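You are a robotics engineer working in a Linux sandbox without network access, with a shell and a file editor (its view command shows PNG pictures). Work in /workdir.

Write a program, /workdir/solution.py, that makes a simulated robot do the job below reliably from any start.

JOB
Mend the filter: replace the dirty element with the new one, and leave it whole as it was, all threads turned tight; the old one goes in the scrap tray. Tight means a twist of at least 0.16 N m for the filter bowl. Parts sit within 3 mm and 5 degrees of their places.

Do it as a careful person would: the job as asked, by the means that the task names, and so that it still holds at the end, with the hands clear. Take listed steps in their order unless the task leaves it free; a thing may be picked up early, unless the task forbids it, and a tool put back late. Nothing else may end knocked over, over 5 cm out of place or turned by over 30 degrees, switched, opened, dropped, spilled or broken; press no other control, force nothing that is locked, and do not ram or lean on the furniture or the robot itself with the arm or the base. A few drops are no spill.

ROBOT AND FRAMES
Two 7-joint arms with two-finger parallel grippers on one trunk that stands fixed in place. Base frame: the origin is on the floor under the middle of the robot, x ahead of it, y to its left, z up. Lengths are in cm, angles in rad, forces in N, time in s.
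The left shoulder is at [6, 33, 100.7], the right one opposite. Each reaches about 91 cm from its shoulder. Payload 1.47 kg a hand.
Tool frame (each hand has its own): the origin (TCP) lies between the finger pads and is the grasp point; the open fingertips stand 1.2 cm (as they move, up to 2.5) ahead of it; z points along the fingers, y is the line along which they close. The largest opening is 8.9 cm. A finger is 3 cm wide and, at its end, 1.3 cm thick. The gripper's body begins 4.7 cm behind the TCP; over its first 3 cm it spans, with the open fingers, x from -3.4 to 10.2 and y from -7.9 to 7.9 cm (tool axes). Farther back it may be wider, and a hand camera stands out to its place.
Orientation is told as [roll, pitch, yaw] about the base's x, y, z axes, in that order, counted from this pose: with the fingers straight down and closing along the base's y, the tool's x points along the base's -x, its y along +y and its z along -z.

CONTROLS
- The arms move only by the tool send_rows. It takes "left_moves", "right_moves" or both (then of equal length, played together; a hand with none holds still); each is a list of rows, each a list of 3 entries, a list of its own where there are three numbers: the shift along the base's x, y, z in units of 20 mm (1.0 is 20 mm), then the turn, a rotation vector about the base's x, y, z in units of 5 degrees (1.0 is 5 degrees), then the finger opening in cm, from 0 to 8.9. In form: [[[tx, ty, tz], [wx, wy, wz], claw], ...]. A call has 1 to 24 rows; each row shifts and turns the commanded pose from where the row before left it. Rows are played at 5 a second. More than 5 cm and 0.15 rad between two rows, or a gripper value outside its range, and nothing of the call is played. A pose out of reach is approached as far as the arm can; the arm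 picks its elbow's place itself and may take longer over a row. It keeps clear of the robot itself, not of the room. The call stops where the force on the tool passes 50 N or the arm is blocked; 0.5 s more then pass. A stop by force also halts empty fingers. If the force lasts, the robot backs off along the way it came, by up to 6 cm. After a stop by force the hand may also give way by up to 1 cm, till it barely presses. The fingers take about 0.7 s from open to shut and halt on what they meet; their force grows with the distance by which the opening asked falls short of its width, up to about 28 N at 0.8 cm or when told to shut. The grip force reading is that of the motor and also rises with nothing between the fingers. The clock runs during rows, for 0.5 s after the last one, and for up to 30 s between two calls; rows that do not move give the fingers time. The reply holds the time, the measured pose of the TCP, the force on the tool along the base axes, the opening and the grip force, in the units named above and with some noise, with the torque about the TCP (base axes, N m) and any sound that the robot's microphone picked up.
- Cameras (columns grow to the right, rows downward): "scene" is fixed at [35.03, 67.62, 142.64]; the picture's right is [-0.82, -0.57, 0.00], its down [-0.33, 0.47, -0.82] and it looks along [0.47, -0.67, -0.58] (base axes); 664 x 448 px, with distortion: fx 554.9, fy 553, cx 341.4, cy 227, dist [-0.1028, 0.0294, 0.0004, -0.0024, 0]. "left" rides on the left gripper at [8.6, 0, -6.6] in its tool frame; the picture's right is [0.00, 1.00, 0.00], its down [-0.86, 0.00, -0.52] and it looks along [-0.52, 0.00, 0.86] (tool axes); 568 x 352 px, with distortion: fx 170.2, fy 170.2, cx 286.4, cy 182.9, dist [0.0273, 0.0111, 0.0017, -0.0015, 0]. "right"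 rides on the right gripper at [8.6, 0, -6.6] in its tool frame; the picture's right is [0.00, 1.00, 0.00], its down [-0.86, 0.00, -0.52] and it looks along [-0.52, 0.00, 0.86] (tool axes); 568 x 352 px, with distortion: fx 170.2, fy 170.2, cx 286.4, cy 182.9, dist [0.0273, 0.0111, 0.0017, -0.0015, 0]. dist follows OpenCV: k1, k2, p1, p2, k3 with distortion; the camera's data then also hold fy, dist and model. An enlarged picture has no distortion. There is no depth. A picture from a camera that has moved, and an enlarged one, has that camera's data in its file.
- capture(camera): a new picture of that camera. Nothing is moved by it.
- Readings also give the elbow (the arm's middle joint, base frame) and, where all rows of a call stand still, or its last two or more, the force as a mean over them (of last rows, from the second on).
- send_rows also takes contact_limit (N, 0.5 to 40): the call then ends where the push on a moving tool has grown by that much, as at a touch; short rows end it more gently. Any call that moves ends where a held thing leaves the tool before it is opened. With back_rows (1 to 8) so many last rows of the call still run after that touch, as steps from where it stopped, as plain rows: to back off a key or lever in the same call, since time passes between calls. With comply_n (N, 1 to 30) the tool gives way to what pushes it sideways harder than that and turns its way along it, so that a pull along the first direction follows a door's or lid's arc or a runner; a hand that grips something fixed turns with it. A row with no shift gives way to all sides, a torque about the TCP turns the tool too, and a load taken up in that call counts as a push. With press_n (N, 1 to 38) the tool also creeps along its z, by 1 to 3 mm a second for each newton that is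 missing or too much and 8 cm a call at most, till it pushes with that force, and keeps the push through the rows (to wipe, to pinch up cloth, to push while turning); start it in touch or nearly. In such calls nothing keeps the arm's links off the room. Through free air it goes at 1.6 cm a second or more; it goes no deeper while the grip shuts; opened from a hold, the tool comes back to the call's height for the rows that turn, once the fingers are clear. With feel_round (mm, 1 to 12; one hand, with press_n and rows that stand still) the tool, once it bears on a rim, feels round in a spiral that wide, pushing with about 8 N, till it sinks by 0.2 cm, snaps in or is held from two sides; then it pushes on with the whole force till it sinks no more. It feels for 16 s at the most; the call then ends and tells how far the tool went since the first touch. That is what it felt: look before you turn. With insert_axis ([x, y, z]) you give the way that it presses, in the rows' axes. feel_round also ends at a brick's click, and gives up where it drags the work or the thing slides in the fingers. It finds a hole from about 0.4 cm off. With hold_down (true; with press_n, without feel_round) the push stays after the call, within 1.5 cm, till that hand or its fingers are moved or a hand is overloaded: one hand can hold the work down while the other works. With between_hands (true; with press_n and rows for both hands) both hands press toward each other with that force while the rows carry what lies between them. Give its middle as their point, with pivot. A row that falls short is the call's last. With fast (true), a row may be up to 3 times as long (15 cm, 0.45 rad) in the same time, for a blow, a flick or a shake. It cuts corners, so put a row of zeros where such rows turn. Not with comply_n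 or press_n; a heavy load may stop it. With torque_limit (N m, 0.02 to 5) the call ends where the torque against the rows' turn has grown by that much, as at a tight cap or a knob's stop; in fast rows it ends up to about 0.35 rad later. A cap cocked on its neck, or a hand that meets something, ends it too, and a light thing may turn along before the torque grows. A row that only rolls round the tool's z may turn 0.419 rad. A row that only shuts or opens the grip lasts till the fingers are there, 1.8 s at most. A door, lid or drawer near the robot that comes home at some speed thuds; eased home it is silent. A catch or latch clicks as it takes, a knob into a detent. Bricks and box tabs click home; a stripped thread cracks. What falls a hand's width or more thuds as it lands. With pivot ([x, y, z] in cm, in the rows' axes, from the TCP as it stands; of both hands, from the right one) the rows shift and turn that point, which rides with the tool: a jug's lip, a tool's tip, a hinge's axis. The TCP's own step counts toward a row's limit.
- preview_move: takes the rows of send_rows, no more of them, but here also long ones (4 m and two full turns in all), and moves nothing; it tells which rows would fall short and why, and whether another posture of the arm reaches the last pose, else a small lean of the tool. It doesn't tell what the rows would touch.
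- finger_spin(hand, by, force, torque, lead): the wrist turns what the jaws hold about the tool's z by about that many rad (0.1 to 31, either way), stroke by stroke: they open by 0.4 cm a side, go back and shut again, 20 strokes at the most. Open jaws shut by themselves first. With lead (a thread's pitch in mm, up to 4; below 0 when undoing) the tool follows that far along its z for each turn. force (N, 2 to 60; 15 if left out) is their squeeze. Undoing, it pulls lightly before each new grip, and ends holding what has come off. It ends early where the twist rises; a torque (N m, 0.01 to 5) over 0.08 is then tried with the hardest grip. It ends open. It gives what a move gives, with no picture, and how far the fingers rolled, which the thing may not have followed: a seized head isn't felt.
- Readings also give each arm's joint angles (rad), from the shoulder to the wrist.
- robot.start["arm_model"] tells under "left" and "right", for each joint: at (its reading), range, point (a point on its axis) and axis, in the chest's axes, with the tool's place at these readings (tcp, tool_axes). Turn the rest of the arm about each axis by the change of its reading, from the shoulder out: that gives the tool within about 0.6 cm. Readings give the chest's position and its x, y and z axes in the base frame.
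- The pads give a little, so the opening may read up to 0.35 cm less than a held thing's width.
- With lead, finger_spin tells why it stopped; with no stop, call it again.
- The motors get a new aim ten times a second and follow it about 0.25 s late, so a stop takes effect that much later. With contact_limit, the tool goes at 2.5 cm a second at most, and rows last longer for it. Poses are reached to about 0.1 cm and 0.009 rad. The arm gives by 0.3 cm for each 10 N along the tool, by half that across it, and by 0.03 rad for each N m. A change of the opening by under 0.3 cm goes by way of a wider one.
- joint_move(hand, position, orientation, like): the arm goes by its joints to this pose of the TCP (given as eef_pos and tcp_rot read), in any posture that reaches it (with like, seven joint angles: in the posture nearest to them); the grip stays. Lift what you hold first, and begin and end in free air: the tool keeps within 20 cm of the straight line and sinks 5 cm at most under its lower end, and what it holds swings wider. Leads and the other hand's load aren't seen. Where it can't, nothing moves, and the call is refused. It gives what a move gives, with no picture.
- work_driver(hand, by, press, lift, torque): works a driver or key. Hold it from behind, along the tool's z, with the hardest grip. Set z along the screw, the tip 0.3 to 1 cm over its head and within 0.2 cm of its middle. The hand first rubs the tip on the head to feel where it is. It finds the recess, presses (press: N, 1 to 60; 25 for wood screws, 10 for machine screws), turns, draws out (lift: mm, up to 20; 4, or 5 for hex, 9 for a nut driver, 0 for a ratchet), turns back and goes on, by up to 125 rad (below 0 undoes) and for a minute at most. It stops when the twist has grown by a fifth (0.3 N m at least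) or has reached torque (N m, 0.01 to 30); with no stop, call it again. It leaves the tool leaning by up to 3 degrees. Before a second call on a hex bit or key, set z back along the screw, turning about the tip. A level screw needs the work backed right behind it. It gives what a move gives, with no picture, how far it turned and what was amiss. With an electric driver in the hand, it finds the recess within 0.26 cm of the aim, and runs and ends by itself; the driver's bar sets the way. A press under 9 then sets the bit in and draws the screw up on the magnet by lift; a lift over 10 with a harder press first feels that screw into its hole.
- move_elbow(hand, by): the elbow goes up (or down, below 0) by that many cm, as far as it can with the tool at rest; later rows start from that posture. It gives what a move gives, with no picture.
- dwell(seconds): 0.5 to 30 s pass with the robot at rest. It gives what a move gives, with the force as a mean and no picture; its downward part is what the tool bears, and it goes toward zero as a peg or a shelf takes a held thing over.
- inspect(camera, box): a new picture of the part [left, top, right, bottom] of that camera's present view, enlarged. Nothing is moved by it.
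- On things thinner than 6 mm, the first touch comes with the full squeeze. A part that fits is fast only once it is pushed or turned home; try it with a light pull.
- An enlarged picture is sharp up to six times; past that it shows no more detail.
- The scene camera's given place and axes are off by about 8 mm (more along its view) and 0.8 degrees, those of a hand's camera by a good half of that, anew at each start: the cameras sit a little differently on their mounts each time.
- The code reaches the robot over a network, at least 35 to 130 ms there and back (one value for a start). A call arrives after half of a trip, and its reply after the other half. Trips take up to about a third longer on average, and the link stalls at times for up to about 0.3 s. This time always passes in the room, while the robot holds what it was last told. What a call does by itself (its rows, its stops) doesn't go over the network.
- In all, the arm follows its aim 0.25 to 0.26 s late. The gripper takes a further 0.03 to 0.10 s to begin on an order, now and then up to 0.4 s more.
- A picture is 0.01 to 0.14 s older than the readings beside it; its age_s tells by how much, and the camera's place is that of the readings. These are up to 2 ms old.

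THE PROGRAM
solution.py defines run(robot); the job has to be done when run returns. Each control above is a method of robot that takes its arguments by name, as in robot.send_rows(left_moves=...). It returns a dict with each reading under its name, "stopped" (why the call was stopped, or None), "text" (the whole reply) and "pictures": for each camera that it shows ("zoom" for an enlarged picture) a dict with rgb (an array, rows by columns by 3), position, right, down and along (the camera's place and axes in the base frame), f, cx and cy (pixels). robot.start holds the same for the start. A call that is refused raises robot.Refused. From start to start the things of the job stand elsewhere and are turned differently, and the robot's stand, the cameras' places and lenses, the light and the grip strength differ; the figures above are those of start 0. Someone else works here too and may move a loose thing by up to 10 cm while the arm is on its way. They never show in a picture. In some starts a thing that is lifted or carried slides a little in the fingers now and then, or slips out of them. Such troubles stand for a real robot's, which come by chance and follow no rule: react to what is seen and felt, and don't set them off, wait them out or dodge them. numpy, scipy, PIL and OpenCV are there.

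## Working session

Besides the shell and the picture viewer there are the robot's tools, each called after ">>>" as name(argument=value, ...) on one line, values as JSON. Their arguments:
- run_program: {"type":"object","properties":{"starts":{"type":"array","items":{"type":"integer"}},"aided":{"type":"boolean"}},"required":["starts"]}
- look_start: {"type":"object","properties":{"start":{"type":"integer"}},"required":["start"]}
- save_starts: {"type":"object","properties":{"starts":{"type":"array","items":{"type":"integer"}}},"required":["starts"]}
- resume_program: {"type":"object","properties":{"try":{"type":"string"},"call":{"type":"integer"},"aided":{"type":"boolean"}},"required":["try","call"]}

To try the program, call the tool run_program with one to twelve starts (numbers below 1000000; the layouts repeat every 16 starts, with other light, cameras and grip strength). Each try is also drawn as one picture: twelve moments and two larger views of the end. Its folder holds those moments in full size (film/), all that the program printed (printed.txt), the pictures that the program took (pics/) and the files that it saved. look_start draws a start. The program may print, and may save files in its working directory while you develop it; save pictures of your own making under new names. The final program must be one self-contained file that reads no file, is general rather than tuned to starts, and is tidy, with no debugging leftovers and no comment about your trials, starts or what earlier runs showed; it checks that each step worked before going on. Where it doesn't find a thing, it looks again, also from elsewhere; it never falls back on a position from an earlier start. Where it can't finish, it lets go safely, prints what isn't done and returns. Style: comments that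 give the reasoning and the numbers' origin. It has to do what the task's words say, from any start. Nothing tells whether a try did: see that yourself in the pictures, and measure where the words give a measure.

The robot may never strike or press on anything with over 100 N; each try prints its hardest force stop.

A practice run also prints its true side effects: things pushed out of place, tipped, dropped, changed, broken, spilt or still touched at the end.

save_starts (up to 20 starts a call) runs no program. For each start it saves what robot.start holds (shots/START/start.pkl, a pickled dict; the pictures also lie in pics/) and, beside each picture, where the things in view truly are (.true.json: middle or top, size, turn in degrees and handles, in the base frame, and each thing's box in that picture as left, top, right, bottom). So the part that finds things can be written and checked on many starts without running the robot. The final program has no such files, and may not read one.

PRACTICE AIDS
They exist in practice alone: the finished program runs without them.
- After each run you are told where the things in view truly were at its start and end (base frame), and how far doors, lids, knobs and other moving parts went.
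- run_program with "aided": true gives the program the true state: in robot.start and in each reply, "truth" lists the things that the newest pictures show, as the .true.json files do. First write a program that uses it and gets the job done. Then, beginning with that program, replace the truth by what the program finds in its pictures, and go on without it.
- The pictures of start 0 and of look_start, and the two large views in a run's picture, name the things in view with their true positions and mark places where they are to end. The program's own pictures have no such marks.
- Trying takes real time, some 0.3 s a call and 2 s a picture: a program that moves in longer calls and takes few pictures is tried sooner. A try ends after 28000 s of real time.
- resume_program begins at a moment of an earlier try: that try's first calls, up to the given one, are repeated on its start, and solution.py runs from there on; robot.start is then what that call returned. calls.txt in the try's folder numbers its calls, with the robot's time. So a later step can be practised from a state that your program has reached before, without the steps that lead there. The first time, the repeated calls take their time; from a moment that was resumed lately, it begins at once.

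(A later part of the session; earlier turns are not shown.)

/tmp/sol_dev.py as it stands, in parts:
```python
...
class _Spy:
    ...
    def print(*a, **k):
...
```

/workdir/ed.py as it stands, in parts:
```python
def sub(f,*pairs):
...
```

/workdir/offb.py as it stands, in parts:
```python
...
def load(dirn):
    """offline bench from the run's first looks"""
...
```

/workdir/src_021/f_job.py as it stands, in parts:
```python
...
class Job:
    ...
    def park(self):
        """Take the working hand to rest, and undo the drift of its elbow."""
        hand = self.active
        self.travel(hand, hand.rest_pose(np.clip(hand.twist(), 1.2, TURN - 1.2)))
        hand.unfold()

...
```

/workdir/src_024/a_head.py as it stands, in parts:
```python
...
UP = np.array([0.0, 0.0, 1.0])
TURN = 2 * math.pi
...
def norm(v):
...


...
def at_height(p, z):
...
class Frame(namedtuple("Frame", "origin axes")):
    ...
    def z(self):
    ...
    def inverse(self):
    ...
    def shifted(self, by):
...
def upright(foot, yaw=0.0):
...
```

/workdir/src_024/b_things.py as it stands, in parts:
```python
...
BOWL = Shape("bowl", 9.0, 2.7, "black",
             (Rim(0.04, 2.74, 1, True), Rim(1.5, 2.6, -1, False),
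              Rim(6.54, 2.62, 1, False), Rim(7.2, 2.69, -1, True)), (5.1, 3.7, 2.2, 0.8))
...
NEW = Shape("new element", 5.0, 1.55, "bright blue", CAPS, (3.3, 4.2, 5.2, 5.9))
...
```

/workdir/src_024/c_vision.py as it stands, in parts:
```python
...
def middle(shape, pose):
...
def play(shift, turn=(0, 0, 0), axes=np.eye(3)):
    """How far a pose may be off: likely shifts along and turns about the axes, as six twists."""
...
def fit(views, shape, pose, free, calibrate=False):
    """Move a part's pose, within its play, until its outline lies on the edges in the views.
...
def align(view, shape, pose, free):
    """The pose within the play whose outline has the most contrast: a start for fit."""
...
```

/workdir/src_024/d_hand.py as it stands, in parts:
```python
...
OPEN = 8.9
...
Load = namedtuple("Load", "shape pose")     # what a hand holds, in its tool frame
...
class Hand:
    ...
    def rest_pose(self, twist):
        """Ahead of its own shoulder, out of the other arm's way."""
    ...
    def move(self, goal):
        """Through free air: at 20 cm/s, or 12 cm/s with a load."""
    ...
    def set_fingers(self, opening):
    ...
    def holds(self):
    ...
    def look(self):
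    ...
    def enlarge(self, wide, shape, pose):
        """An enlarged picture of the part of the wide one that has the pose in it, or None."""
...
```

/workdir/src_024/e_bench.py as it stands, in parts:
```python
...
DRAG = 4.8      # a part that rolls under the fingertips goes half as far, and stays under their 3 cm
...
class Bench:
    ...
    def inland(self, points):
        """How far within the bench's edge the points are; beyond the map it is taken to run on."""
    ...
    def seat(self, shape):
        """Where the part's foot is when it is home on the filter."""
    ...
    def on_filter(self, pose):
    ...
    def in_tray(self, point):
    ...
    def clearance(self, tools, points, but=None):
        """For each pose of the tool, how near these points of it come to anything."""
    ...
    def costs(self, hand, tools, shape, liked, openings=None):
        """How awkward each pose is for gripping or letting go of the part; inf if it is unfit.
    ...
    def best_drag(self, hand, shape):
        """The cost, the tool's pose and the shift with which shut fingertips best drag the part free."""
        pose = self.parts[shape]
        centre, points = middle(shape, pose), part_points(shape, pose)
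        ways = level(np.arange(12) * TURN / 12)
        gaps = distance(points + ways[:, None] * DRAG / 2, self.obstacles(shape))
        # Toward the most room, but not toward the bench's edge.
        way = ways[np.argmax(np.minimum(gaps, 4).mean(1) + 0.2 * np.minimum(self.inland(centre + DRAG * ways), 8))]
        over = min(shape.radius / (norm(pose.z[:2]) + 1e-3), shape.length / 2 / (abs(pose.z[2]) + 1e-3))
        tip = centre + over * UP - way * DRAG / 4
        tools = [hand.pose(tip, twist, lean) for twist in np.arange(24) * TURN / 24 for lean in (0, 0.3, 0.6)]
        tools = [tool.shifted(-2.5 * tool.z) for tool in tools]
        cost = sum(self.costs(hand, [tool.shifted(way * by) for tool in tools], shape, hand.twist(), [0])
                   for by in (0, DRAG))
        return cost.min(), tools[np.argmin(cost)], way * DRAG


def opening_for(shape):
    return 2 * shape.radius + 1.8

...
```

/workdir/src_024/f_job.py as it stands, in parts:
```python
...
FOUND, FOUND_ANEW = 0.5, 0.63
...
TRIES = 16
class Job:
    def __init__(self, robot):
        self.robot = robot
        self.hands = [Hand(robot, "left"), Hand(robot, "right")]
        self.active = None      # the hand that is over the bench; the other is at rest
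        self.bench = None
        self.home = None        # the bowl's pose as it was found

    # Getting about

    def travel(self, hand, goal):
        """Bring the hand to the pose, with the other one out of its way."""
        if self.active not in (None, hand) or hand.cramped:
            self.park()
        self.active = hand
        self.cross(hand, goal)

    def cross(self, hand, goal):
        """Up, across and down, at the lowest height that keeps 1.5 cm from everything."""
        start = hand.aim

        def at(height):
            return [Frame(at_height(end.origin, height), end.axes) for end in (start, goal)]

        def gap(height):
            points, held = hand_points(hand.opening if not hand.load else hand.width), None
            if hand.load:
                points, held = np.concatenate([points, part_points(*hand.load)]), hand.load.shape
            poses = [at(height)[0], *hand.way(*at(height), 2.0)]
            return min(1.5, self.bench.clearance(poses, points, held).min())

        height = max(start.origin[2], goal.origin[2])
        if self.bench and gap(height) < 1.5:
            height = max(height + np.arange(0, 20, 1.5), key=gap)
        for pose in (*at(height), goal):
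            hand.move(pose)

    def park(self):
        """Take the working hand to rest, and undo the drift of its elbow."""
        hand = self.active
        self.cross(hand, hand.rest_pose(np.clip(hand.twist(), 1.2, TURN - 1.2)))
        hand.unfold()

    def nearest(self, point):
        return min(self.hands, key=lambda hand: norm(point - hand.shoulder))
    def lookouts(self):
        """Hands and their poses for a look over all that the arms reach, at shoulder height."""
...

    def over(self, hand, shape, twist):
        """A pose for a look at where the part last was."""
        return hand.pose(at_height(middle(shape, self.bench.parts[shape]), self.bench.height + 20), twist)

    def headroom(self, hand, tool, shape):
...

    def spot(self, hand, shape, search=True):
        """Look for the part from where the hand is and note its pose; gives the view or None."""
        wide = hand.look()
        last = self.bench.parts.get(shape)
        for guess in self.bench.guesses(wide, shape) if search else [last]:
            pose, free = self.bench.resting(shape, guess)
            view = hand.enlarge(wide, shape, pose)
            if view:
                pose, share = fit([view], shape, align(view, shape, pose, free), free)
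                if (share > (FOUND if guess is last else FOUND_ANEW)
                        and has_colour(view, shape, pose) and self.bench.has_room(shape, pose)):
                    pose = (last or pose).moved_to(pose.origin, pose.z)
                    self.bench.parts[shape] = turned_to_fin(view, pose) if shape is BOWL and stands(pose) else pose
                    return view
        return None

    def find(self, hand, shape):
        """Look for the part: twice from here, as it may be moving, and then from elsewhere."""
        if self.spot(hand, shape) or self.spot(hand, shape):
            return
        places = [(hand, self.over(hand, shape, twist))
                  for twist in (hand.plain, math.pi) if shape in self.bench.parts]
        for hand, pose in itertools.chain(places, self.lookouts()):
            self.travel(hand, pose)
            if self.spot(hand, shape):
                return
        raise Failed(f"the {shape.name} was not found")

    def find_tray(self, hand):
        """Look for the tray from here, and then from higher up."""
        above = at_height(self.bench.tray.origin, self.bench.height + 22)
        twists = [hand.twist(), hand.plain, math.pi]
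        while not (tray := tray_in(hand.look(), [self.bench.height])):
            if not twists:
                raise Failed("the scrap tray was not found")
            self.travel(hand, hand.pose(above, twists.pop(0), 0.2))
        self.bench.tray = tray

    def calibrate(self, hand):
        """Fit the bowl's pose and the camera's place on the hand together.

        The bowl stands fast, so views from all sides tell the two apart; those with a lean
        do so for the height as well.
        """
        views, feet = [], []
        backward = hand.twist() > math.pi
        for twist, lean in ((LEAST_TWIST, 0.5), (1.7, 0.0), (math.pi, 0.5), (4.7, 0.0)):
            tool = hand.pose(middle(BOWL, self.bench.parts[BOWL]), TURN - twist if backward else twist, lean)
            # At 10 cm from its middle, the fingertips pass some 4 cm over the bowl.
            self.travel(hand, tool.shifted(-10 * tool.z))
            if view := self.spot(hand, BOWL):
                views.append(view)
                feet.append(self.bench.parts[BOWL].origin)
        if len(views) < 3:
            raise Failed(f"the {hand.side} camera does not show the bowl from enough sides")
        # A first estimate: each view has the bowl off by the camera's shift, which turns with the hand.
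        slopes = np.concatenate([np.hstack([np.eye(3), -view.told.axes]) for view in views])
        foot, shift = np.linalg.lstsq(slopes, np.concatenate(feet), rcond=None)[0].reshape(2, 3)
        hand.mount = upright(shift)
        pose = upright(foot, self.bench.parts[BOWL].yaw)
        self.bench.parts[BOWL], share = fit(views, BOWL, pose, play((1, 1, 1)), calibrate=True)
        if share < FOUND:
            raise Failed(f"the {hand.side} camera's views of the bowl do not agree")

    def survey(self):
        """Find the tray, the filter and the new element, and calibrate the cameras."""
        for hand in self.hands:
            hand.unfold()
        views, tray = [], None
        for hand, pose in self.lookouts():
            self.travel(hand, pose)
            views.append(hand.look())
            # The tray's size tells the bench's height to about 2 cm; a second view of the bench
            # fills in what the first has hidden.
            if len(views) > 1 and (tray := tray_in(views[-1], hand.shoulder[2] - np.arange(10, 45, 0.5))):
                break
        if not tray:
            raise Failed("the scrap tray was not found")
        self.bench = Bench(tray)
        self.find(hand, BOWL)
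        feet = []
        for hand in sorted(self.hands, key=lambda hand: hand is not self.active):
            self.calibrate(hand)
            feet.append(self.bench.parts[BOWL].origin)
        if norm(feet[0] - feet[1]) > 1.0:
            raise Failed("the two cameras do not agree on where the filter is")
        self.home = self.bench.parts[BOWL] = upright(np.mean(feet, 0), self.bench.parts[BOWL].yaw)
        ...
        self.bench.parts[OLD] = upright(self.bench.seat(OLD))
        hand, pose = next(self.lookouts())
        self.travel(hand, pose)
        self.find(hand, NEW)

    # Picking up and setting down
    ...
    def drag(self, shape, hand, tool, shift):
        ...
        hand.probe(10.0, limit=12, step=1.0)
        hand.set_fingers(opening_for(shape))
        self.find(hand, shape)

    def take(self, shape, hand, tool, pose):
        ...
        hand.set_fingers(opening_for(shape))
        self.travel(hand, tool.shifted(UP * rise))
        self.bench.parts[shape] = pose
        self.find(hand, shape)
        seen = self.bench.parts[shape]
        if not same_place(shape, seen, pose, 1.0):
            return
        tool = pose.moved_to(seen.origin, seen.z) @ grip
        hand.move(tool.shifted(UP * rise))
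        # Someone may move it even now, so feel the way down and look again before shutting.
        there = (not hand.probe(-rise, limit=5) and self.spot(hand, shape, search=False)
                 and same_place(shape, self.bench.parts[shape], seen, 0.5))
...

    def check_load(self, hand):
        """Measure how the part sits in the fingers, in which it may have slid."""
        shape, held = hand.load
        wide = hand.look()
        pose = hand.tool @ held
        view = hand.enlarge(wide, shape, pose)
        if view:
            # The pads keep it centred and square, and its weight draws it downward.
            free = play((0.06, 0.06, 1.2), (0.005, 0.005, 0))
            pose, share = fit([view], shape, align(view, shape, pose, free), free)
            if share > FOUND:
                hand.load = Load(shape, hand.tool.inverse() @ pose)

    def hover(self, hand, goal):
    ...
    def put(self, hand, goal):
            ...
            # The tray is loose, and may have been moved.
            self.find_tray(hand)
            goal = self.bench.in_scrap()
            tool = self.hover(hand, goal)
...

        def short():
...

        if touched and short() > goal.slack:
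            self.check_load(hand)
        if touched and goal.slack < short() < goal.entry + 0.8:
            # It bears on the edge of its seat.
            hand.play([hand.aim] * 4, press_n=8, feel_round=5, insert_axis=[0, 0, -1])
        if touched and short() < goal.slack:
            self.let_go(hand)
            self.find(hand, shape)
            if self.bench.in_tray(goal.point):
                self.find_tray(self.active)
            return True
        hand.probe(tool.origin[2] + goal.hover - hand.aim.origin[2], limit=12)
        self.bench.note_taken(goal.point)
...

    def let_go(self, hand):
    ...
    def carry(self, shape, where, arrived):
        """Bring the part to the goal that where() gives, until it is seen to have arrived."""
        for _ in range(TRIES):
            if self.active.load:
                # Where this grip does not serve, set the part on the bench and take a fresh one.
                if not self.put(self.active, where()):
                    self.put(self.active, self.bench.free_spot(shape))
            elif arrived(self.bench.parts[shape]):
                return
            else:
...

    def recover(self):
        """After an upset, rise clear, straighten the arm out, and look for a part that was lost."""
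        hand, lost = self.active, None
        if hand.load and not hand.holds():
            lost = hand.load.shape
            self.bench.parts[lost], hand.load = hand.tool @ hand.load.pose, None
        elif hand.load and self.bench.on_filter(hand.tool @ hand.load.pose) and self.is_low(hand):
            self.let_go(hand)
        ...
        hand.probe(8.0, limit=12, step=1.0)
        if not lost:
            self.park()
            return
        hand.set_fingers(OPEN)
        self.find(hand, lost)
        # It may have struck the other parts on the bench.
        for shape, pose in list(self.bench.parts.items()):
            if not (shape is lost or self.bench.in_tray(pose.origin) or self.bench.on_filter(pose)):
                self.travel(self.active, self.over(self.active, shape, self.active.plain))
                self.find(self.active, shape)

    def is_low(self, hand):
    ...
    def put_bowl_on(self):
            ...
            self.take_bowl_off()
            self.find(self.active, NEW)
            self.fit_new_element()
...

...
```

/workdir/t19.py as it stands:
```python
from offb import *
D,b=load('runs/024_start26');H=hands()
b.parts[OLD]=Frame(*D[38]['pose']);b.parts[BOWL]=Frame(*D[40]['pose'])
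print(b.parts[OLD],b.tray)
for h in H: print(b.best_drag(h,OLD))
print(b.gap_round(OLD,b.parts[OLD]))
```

```bash
cd /workdir && d=runs/024_start27; cat $d/printed.txt | head -20; grep -n "DROP\|FAULTS" $d/log.txt; grep -n "INHAND" $d/log.txt | head -12
```

```text
done: find the parts
the bowl has left the fingers
done: take the bowl off
done: put the dirty element in the scrap tray
stopped, as the new element could not be put in its place. Not done: fit the new element; screw the bowl on tight
1:FAULTS {np.str_('fit_new_element'): 18, np.str_('put_bowl_on'): 18, np.str_('take_bowl_off'): 7}
80:DROP take_bowl_off row 4 of 6 ['move', 'play']
273:DROP fit_new_element row 1 of 3 ['creep_to', 'play']
177:      INHAND true [0.66, -0.09, 2.43] was [0.61, 0.0, 0.6] tool tilt 16.5
204:      INHAND true [0.91, -0.01, 1.88] was [1.01, 0.0, 1.74] tool tilt 64.8
225:      INHAND true [-0.03, -0.05, 0.77] was [0.01, -0.0, 0.71] tool tilt 44.0
248:      INHAND true [-0.21, -0.04, 1.0] was [0.0, -0.0, 0.66] tool tilt 1.9
269:      INHAND true [0.02, 0.01, 0.91] was [-0.03, -0.0, 0.83] tool tilt 0.3
277:      INHAND true [0.09, -0.02, 3.61] was [0.05, 0.02, 0.75] tool tilt 0.6
282:      INHAND true [-0.84, -0.54, 4.16] was [0.05, 0.02, 0.75] tool tilt 0.2
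285:      INHAND true [-0.78, -0.52, 4.15] was [0.05, 0.02, 0.75] tool tilt 0.3
290:      INHAND true [1.31, -0.01, 3.97] was [0.05, 0.02, 0.75] tool tilt 0.4
293:      INHAND true [1.51, -0.03, 3.89] was [0.05, 0.02, 0.75] tool tilt 0.5
297:      INHAND true [1.52, 0.02, 3.87] was [0.05, 0.02, 0.75] tool tilt 0.2
300:      INHAND true [1.47, 0.02, 3.86] was [0.05, 0.02, 0.75] tool tilt 0.2
```

```bash
cd /workdir && cat > e1.py <<'EOF'
from ed import sub
sub('src/f_job.py',
('''        self.home = None        # the bowl's pose as it was found
''','''        self.home = None        # the bowl's pose as it was found
        self.lost = None        # a part that has left the fingers and is not found yet
'''),
('''        """Bring the hand to the pose, with the other one out of its way."""
        if self.active not in (None, hand) or hand.cramped:
            self.park()
        self.active = hand
        self.cross(hand, goal)

    def cross(self, hand, goal):
        """Up, across and down, at the lowest height that keeps 1.5 cm from everything."""
        start = hand.aim

''','''        """With the other hand at rest, go up, across and down at the lowest height that is free."""
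        if self.active not in (None, hand):
            self.park()
        self.active, start = hand, hand.aim
        # A load needs the wider gap, as it may slide down in the fingers.
        least = 2.5 if hand.load else 1.5

'''),
("return min(1.5, self.bench.clearance(poses, points, held).min())","return min(least, self.bench.clearance(poses, points, held).min())"),
("if self.bench and gap(height) < 1.5:","if self.bench and gap(height) < least:"),
("        self.cross(hand, hand.rest_pose(","        self.travel(hand, hand.rest_pose("),
('''    def over(self, hand, shape, twist):
        """A pose for a look at where the part last was."""
        return hand.pose(at_height(middle(shape, self.bench.parts[shape]), self.bench.height + 20), twist)
''','''    def over(self, shape):
        """The nearer hand and its poses for a look from two sides at where the part last was."""
        if shape in self.bench.parts:
            point = at_height(middle(shape, self.bench.parts[shape]), self.bench.height + 20)
            hand = self.nearest(point)
            for twist in (hand.plain, math.pi):
                yield hand, hand.pose(point, twist)
'''),
('''    def spot(self, hand, shape, search=True):
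        """Look for the part from where the hand is and note its pose; gives the view or None."""
        wide = hand.look()
''','''    def spot(self, shape, search=True):
        """Look for the part from where the hand is and note its pose; gives the view or None."""
        wide = self.active.look()
'''),
('''            view = hand.enlarge(wide, shape, pose)
            if view:
                pose, share = fit([view], shape, align(view, shape, pose, free), free)
                if (share > (FOUND if''','''            if view := self.active.enlarge(wide, shape, pose):
                pose, share = fit([view], shape, align(view, shape, pose, free), free)
                if (share > (FOUND if'''),
('''    def find(self, hand, shape):
        """Look for the part: twice from here, as it may be moving, and then from elsewhere."""
        if self.spot(hand, shape) or self.spot(hand, shape):
            return
        places = [(hand, self.over(hand, shape, twist))
                  for twist in (hand.plain, math.pi) if shape in self.bench.parts]
        for hand, pose in itertools.chain(places, self.lookouts()):
            self.travel(hand, pose)
            if self.spot(hand, shape):
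                return
''','''    def find(self, shape):
        """Look for the part: twice from here, as it may be moving, and then from elsewhere."""
        if self.spot(shape) or self.spot(shape):
            return
        for hand, pose in itertools.chain(self.over(shape), self.lookouts()):
            self.travel(hand, pose)
            if self.spot(shape):
                return
'''),
('''    def find_tray(self, hand):
        """Look for the tray from here, and then from higher up."""
        above =''','''    def find_tray(self):
        """Look for the tray from here, and then from higher up."""
        hand = self.active
        above ='''),
("if view := self.spot(hand, BOWL):","if view := self.spot(BOWL):"),
('''        self.find(hand, BOWL)
        feet = []''','''        self.find(BOWL)
        feet = []'''),
('''        hand, pose = next(self.lookouts())
        self.travel(hand, pose)
        self.find(hand, NEW)
''','''        self.travel(*next(self.lookouts()))
        self.find(NEW)
'''),
('''        hand.set_fingers(opening_for(shape))
        self.find(hand, shape)
''','''        hand.set_fingers(opening_for(shape))
        self.find(shape)
'''),
('''        self.bench.parts[shape] = pose
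        self.find(hand, shape)
''','''        self.bench.parts[shape] = pose
        self.find(shape)
'''),
('''        hand.move(tool.shifted(UP * rise))
''','''        self.travel(hand, tool.shifted(UP * rise))
'''),
("and self.spot(hand, shape, search=False)","and self.spot(shape, search=False)"),
('''        """Measure how the part sits in the fingers, in which it may have slid."""
        shape, held = hand.load
        wide = hand.look()
        pose = hand.tool @ held
        view = hand.enlarge(wide, shape, pose)
        if view:
            # The pads keep it centred and square, and its weight draws it downward.
            free = play((0.06, 0.06, 1.2), (0.005, 0.005, 0))
            pose, share = fit([view], shape, align(view, shape, pose, free), free)
            if share > FOUND:
                hand.load = Load(shape, hand.tool.inverse() @ pose)
''','''        """Measure how the part sits in the fingers, in which it may have slid; True if that worked."""
        shape, held = hand.load
        wide = hand.look()
        # The pads keep it centred and square, and its weight draws it downward.
        free = play((0.06, 0.06, 1.2), (0.005, 0.005, 0))
        for slid in (0, 2, 4):
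            pose = (hand.tool @ held).shifted(-UP * slid)
            if view := hand.enlarge(wide, shape, pose):
                pose, share = fit([view], shape, align(view, shape, pose, free), free)
                if share > (FOUND_ANEW if slid else FOUND):
                    hand.load = Load(shape, hand.tool.inverse() @ pose)
                    return True
        return False
'''),
("            self.find_tray(hand)\n","            self.find_tray()\n"),
('''        if touched and short() > goal.slack:
            self.check_load(hand)
        if touched and goal.slack < short() < goal.entry + 0.8:
            # It bears on the edge of its seat.
            hand.play([hand.aim] * 4, press_n=8, feel_round=5, insert_axis=[0, 0, -1])
        if touched and short() < goal.slack:
            self.let_go(hand)
            self.find(hand, shape)
            if self.bench.in_tray(goal.point):
                self.find_tray(self.active)
            return True
''','''        # After an early touch, look again. A part that does not show in the grip has slid far,
        # and is best left where it touches the bench.
        slid = touched and short() > goal.slack and not self.check_load(hand)
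        if touched and goal.slack < short() < goal.entry + 0.8:
            # It bears on the edge of its seat.
            hand.play([hand.aim] * 4, press_n=8, feel_round=5, insert_axis=[0, 0, -1])
        if (touched and short() < goal.slack) or (slid and not goal.entry):
            self.let_go(hand)
            self.find(shape)
            if self.bench.in_tray(goal.point):
                self.find_tray()
            return True
'''),
('''        for _ in range(TRIES):
            if self.active.load:
''','''        for _ in range(TRIES):
            if self.active.cramped:
                self.park()
            if self.active.load:
'''),
('''        hand, lost = self.active, None
        if hand.load and not hand.holds():
            lost = hand.load.shape
            self.bench.parts[lost], hand.load = hand.tool @ hand.load.pose, None
''','''        hand = self.active
        if hand.load and not hand.holds():
            self.lost = hand.load.shape
            self.bench.parts[self.lost], hand.load = hand.tool @ hand.load.pose, None
'''),
('''        if not lost:
            self.park()
            return
        hand.set_fingers(OPEN)
        self.find(hand, lost)
        # It may have struck the other parts on the bench.
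        for shape, pose in list(self.bench.parts.items()):
            if not (shape is lost or self.bench.in_tray(pose.origin) or self.bench.on_filter(pose)):
                self.travel(self.active, self.over(self.active, shape, self.active.plain))
                self.find(self.active, shape)
''','''        if hand.cramped or not self.lost:
            self.park()
        if self.lost:
            hand.set_fingers(OPEN)
            self.find(self.lost)
            # It may have struck the other parts on the bench.
            for shape, pose in list(self.bench.parts.items()):
                if not (shape is self.lost or self.bench.in_tray(pose.origin) or self.bench.on_filter(pose)):
                    self.travel(*next(self.over(shape)))
                    self.find(shape)
            self.lost = None
'''),
('''        for _ in range(TRIES):
            try:
                return step()
            except Upset as upset:
                print(upset)
                self.recover()
''','''        for attempt in range(TRIES):
            try:
                if attempt:
                    self.recover()
                return step()
            except Upset as upset:
                print(upset)
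'''),
('''        self.find(hand, BOWL)
        print(''','''        self.find(BOWL)
        print('''),
("self.find(self.active, NEW)","self.find(NEW)"),
)
sub('src/e_bench.py',
('''        # Toward the most room, but not toward the bench's edge.
        way = ways[np.argmax(np.minimum(gaps, 4).mean(1) + 0.2 * np.minimum(self.inland(centre + DRAG * ways), 8))]
        over = min(shape.radius / (norm(pose.z[:2]) + 1e-3), shape.length / 2 / (abs(pose.z[2]) + 1e-3))
        tip = centre + over * UP - way * DRAG / 4
        tools = [hand.pose(tip, twist, lean) for twist in np.arange(24) * TURN / 24 for lean in (0, 0.3, 0.6)]
        tools = [tool.shifted(-2.5 * tool.z) for tool in tools]
        cost = sum(self.costs(hand, [tool.shifted(way * by) for tool in tools], shape, hand.twist(), [0])
                   for by in (0, DRAG))
        return cost.min(), tools[np.argmin(cost)], way * DRAG
''','''        # Toward the most room, but not toward the bench's edge.
        gain = np.minimum(gaps, 4).mean(1) + 0.2 * np.minimum(self.inland(centre + DRAG * ways), 8)
        over = min(shape.radius / (norm(pose.z[:2]) + 1e-3), shape.length / 2 / (abs(pose.z[2]) + 1e-3))
        for way in ways[np.argsort(-gain)[:6]]:
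            tip = centre + over * UP - way * DRAG / 4
            tools = [hand.pose(tip, twist, lean) for twist in np.arange(24) * TURN / 24 for lean in (0, 0.3, 0.6)]
            tools = [tool.shifted(-2.5 * tool.z) for tool in tools]
            cost = sum(self.costs(hand, [tool.shifted(way * by) for tool in tools], shape, hand.twist(), [0])
                       for by in (0, DRAG))
            if cost.min() < np.inf:
                break
        return cost.min(), tools[np.argmin(cost)], way * DRAG
'''))
EOF
python3 e1.py && ./build.sh && python3 t19.py; grep -n "find(\|spot(\|cross" src/*.py
```

```text
1522 solution.py
Frame(origin=array([62.27, -4.43, 75.72]), axes=array([[ 0.06, -0.13,  0.99],
       [-0.25,  0.96,  0.14],
       [-0.97, -0.26,  0.02]])) Frame(origin=array([ 67.9 , -13.66,  74.11]), axes=array([[ 0.29, -0.96,  0.  ],
       [ 0.96,  0.29,  0.  ],
       [ 0.  ,  0.  ,  1.  ]]))
(np.float64(2.347550871695323), Frame(origin=array([65.78, -3.47, 79.83]), axes=array([[ 0.96, -0.28,  0.  ],
       [-0.28, -0.96,  0.  ],
       [ 0.  ,  0.  , -1.  ]])), array([-4.16, -2.4 ,  0.  ]))
(np.float64(5.891439065963195), Frame(origin=array([64.67, -4.69, 79.39]), axes=array([[ 0.83, -0.22,  0.51],
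       [-0.38, -0.89,  0.25],
       [ 0.4 , -0.4 , -0.83]])), array([-4.8,  0. ,  0. ]))
-0.087346169122541
src/a_head.py:76:    normal = np.cross(a, b + [1e-7, 0, 0])
src/c_vision.py:83:    Also gives, for each, the direction across the edge into the band, and whether it shows.
src/c_vision.py:89:    across = np.cross(axis, toward)
src/c_vision.py:99:        radial = np.cos(angle)[..., None] * toward + np.sin(angle)[..., None] * across
src/c_vision.py:101:        normal = unit(np.cross(np.cross(axis, radial), point - eye))
src/c_vision.py:109:        radial = np.cos(angle)[..., None] * toward + np.sin(angle)[..., None] * across
src/c_vision.py:131:    """Search across the outline for the picture's edges.
src/c_vision.py:179:            by_part = np.hstack([normals, np.cross(points - middle(shape, pose), normals)])
src/c_vision.py:180:            by_camera = -np.hstack([normals @ axes, np.cross(points - eye, normals) @ axes])
src/d_hand.py:72:        return flat.turned(lean * np.cross(-UP, level(heading)))
src/d_hand.py:85:        aside = norm(np.cross(wrist, tool.z))
src/d_hand.py:90:        sideways = abs(np.cross(tool.z, level(self.heading(tool.origin)))[2])
src/d_hand.py:97:        hinge = unit(np.cross(tool.z, tool.origin - self.shoulder))
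src/e_bench.py:172:    def free_spot(self, shape):
src/e_bench.py:267:        """Grips across the part's wall, with the fingers closing level and the hand at that lean."""
src/e_bench.py:271:            closing = np.outer([1, -1], unit(np.cross(UP, pose.z)))
src/e_bench.py:276:            tool = Frame(pose.origin + hold * pose.z, np.column_stack([np.cross(y, z), y, z]))
src/e_bench.py:320:    # A part that is held crosswise is laid down; any other is stood up.
src/f_job.py:26:        """With the other hand at rest, go up, across and down at the lowest height that is free."""
src/f_job.py:81:    def spot(self, shape, search=True):
src/f_job.py:96:    def find(self, shape):
src/f_job.py:98:        if self.spot(shape) or self.spot(shape):
src/f_job.py:102:            if self.spot(shape):
src/f_job.py:129:            if view := self.spot(BOWL):
src/f_job.py:158:        self.find(BOWL)
src/f_job.py:169:        self.find(NEW)
src/f_job.py:178:        for goal in (goal, self.bench.free_spot(shape)):
src/f_job.py:201:        self.find(shape)
src/f_job.py:210:        self.find(shape)
src/f_job.py:217:        there = (not hand.probe(-rise, limit=5) and self.spot(shape, search=False)
src/f_job.py:284:            self.find(shape)
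src/f_job.py:306:                    self.put(self.active, self.bench.free_spot(shape))
src/f_job.py:328:            self.find(self.lost)
src/f_job.py:333:                    self.find(shape)
src/f_job.py:413:        self.find(BOWL)
src/f_job.py:425:        self.carry(BOWL, lambda: self.bench.free_spot(BOWL),
src/f_job.py:440:            self.find(NEW)
```

```bash
cd /workdir && python3 - <<'EOF'
from ed import sub
sub('src/f_job.py',("        hand.mount = upright(shift)\n","        hand.mount = hand.mount.shifted(shift)\n"))
EOF
echo 'SEED=1;NDROP=3;PD=[.2,.25,.25,.3]' > fpar.py; ./build.sh fpar.py fault.py tail.py
```

```text
1603 solution.py
```

>>> run_program(starts=[22,23,26,27,28,29,30,31], aided=true)

```text
start 22: the program ran to its end; ended at 505 s after 324 calls; force stops 0; side effects: filter old was dropped, not set down; picture: runs/025_start22/film.png
truly, at the start (base frame, cm): element middle [70.6, 14.0, 76.5], turned 18.0 degrees; filter bowl middle [68.5, 4.0, 83.0], turned -90.0 degrees; dirty element middle [68.5, 4.0, 82.0], turned -90.0 degrees; filter scrap top [61.9, -14.6, 74.4], turned -113.0 degrees; scrap tray middle [61.9, -14.6, 75.7], turned -113.0 degrees
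truly, at the end (base frame, cm): element middle [68.5, 3.9, 82.0], turned 2.0 degrees; filter bowl middle [68.5, 4.0, 83.0], turned 91.0 degrees; dirty element middle [62.5, -13.0, 76.9], turned -103.0 degrees; filter scrap top [61.9, -14.6, 74.4], turned -113.0 degrees; scrap tray middle [61.9, -14.6, 75.7], turned -113.0 degrees
done: find the parts
the bowl has left the fingers
done: take the bowl off
the dirty element has left the fingers
done: put the dirty element in the scrap tray
done: fit the new element
the left hand did not get where it was sent
the bowl was turned down with 0.25 N m
done: screw the bowl on tight

start 23: the program ran to its end; ended at 339 s after 197 calls; force stops 0; side effects: filter old was dropped, not set down; picture: runs/025_start23/film.png
truly, at the start (base frame, cm): element middle [65.1, 32.1, 76.5], turned 103.0 degrees; filter bowl middle [68.5, 4.0, 83.0], turned -90.0 degrees; dirty element middle [68.5, 4.0, 82.0], turned -90.0 degrees; filter scrap top [72.0, -24.4, 74.4], turned -64.0 degrees
truly, at the end (base frame, cm): element middle [65.1, 32.1, 76.5], turned 103.0 degrees; filter bowl middle [60.5, -7.0, 78.5], turned -39.0 degrees; dirty element middle [72.7, -5.2, 75.5], turned -70.0 degrees; filter scrap top [72.0, -24.4, 74.4], turned -64.0 degrees; scrap tray middle [72.0, -24.4, 75.7], turned -64.0 degrees
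done: find the parts
the bowl has left the fingers
done: take the bowl off
the dirty element has left the fingers
stopped, as the dirty element is where the fingers cannot get at it. Not done: put the dirty element in the scrap tray; fit the new element; screw the bowl on tight

start 26: the program ran to its end; ended at 757 s after 421 calls; force stops 0; side effects: filter old was dropped, not set down; picture: runs/025_start26/film.png
truly, at the start (base frame, cm): element middle [76.3, 25.6, 76.5], turned 71.0 degrees; filter bowl middle [68.5, 14.0, 83.0], turned -90.0 degrees; dirty element middle [68.5, 14.0, 82.0], turned -90.0 degrees; filter scrap top [67.9, -13.8, 74.4], turned -107.0 degrees; scrap tray middle [67.9, -13.8, 75.7], turned -107.0 degrees
truly, at the end (base frame, cm): element middle [76.3, 25.6, 76.5], turned 71.0 degrees; filter bowl middle [61.5, 1.9, 78.5], turned -126.0 degrees; dirty element middle [70.8, -2.5, 75.5], turned 113.0 degrees; filter scrap top [72.9, -14.0, 74.4], turned -136.0 degrees
done: find the parts
the bowl has left the fingers
done: take the bowl off
the dirty element has left the fingers
stopped, as the dirty element could not be put in its place. Not done: put the dirty element in the scrap tray; fit the new element; screw the bowl on tight

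start 27: the program ran to its end; ended at 420 s after 322 calls; force stops 0; side effects: filter bowl on the floor; picture: runs/025_start27/film.png
truly, at the start (base frame, cm): element middle [62.3, 10.6, 76.5], turned -168.0 degrees; filter bowl middle [68.5, -1.0, 83.0], turned -90.0 degrees; dirty element middle [68.5, -1.0, 82.0], turned -90.0 degrees; filter scrap top [70.3, -23.0, 74.4], turned -79.0 degrees; scrap tray middle [70.3, -23.0, 75.7], turned -79.0 degrees
truly, at the end (base frame, cm): element middle [62.3, 10.6, 76.5], turned -168.0 degrees; filter bowl middle [50.4, -55.0, 2.7], turned 121.0 degrees; dirty element middle [68.5, -1.0, 82.0], turned -90.0 degrees; filter scrap top [70.3, -23.0, 74.4], turned -79.0 degrees; scrap tray middle [70.3, -23.0, 75.7], turned -79.0 degrees; plastic cup middle [35.0, 73.0, 90.8], turned -81.0 degrees
done: find the parts
the bowl has left the fingers
stopped, as the bowl was not found. Not done: take the bowl off; put the dirty element in the scrap tray; fit the new element; screw the bowl on tight

start 28: the program ran to its end; ended at 498 s after 327 calls; force stops 0; side effects: none; picture: runs/025_start28/film.png
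truly, at the start (base frame, cm): element middle [59.3, 27.4, 76.5], turned 110.0 degrees; filter bowl middle [68.5, 14.0, 83.0], turned -90.0 degrees; dirty element middle [68.5, 14.0, 82.0], turned -90.0 degrees; filter scrap top [70.4, -9.6, 74.4], turned -77.0 degrees
truly, at the end (base frame, cm): element middle [68.5, 14.1, 82.0], turned 110.0 degrees; filter bowl middle [68.5, 14.0, 83.0], turned 93.0 degrees; dirty element middle [70.4, -9.2, 76.9], turned -133.0 degrees; filter scrap top [70.4, -9.6, 74.4], turned -77.0 degrees
done: find the parts
done: take the bowl off
the dirty element has left the fingers
done: put the dirty element in the scrap tray
the new element has left the fingers
done: fit the new element
the bowl has left the fingers
the bowl was turned down with 0.26 N m
done: screw the bowl on tight

start 29: the program ran to its end; ended at 645 s after 465 calls; force stops 0; side effects: filter bowl on the floor; picture: runs/025_start29/film.png
truly, at the start (base frame, cm): element middle [56.5, 19.2, 76.5], turned -44.0 degrees; filter bowl middle [68.5, 9.0, 83.0], turned -90.0 degrees; dirty element middle [68.5, 9.0, 82.0], turned -90.0 degrees; filter scrap top [69.1, -21.9, 74.4], turned -89.0 degrees; scrap tray middle [69.1, -21.9, 75.7], turned -89.0 degrees
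truly, at the end (base frame, cm): element middle [68.5, 8.9, 82.0], turned -57.0 degrees; filter bowl middle [42.0, 3.2, 2.7], turned -148.0 degrees; dirty element middle [69.3, -22.1, 76.9], turned -135.0 degrees; filter scrap top [69.1, -21.9, 74.4], turned -89.0 degrees; scrap tray middle [69.1, -21.9, 75.7], turned -89.0 degrees
done: find the parts
the bowl has left the fingers
done: take the bowl off
done: put the dirty element in the scrap tray
the left hand did not get where it was sent
done: fit the new element
the bowl has left the fingers
stopped, as the bowl was not found. Not done: screw the bowl on tight

start 30: the program ran to its end; ended at 592 s after 391 calls; force stops 0; side effects: none; picture: runs/025_start30/film.png
truly, at the start (base frame, cm): element middle [65.1, 22.5, 76.5], turned -65.0 degrees; filter bowl middle [68.5, 4.0, 83.0], turned -90.0 degrees; dirty element middle [68.5, 4.0, 82.0], turned -90.0 degrees; filter scrap top [63.1, -25.6, 74.4], turned -88.0 degrees; scrap tray middle [63.1, -25.6, 75.7], turned -88.0 degrees
truly, at the end (base frame, cm): element middle [68.6, 4.0, 82.0], turned -72.0 degrees; filter bowl middle [68.5, 4.0, 83.0], turned -89.0 degrees; dirty element middle [63.3, -25.5, 76.9], turned 34.0 degrees; filter scrap top [63.1, -25.6, 74.4], turned -88.0 degrees; scrap tray middle [63.1, -25.6, 75.7], turned -88.0 degrees
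done: find the parts
the bowl has left the fingers
done: take the bowl off
the dirty element has left the fingers
done: put the dirty element in the scrap tray
the new element has left the fingers
done: fit the new element
the bowl was turned down with 0.27 N m
done: screw the bowl on tight

start 31: the program ran to its end; ended at 768 s after 545 calls; force stops 0; side effects: filter bowl on the floor; picture: runs/025_start31/film.png
truly, at the start (base frame, cm): element middle [69.7, 20.8, 76.5], turned -23.0 degrees; filter bowl middle [68.5, -1.0, 83.0], turned -90.0 degrees; dirty element middle [68.5, -1.0, 82.0], turned -90.0 degrees; filter scrap top [60.6, -24.3, 74.4], turned -120.0 degrees; plastic cup middle [35.0, 73.0, 90.8], turned -81.0 degrees; cup stack middle [35.0, 73.0, 87.7], turned -81.0 degrees; plastic cup middle [35.0, 86.0, 90.8], turned -63.0 degrees; duct tape middle [55.0, 80.0, 82.4], turned 0.0 degrees; cup stack middle [35.0, 86.0, 87.7], turned -63.0 degrees
truly, at the end (base frame, cm): element middle [68.5, -1.0, 82.0], turned -47.0 degrees; dirty element middle [60.7, -24.3, 76.9], turned -119.0 degrees; filter scrap top [60.6, -24.3, 74.4], turned -120.0 degrees; scrap tray middle [60.6, -24.3, 75.7], turned -120.0 degrees; plastic cup middle [35.0, 73.0, 90.8], turned -81.0 degrees
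done: find the parts
the bowl has left the fingers
done: take the bowl off
done: put the dirty element in the scrap tray
the new element has left the fingers
done: fit the new element
the bowl has left the fingers
stopped, as the bowl was not found. Not done: screw the bowl on tight
```

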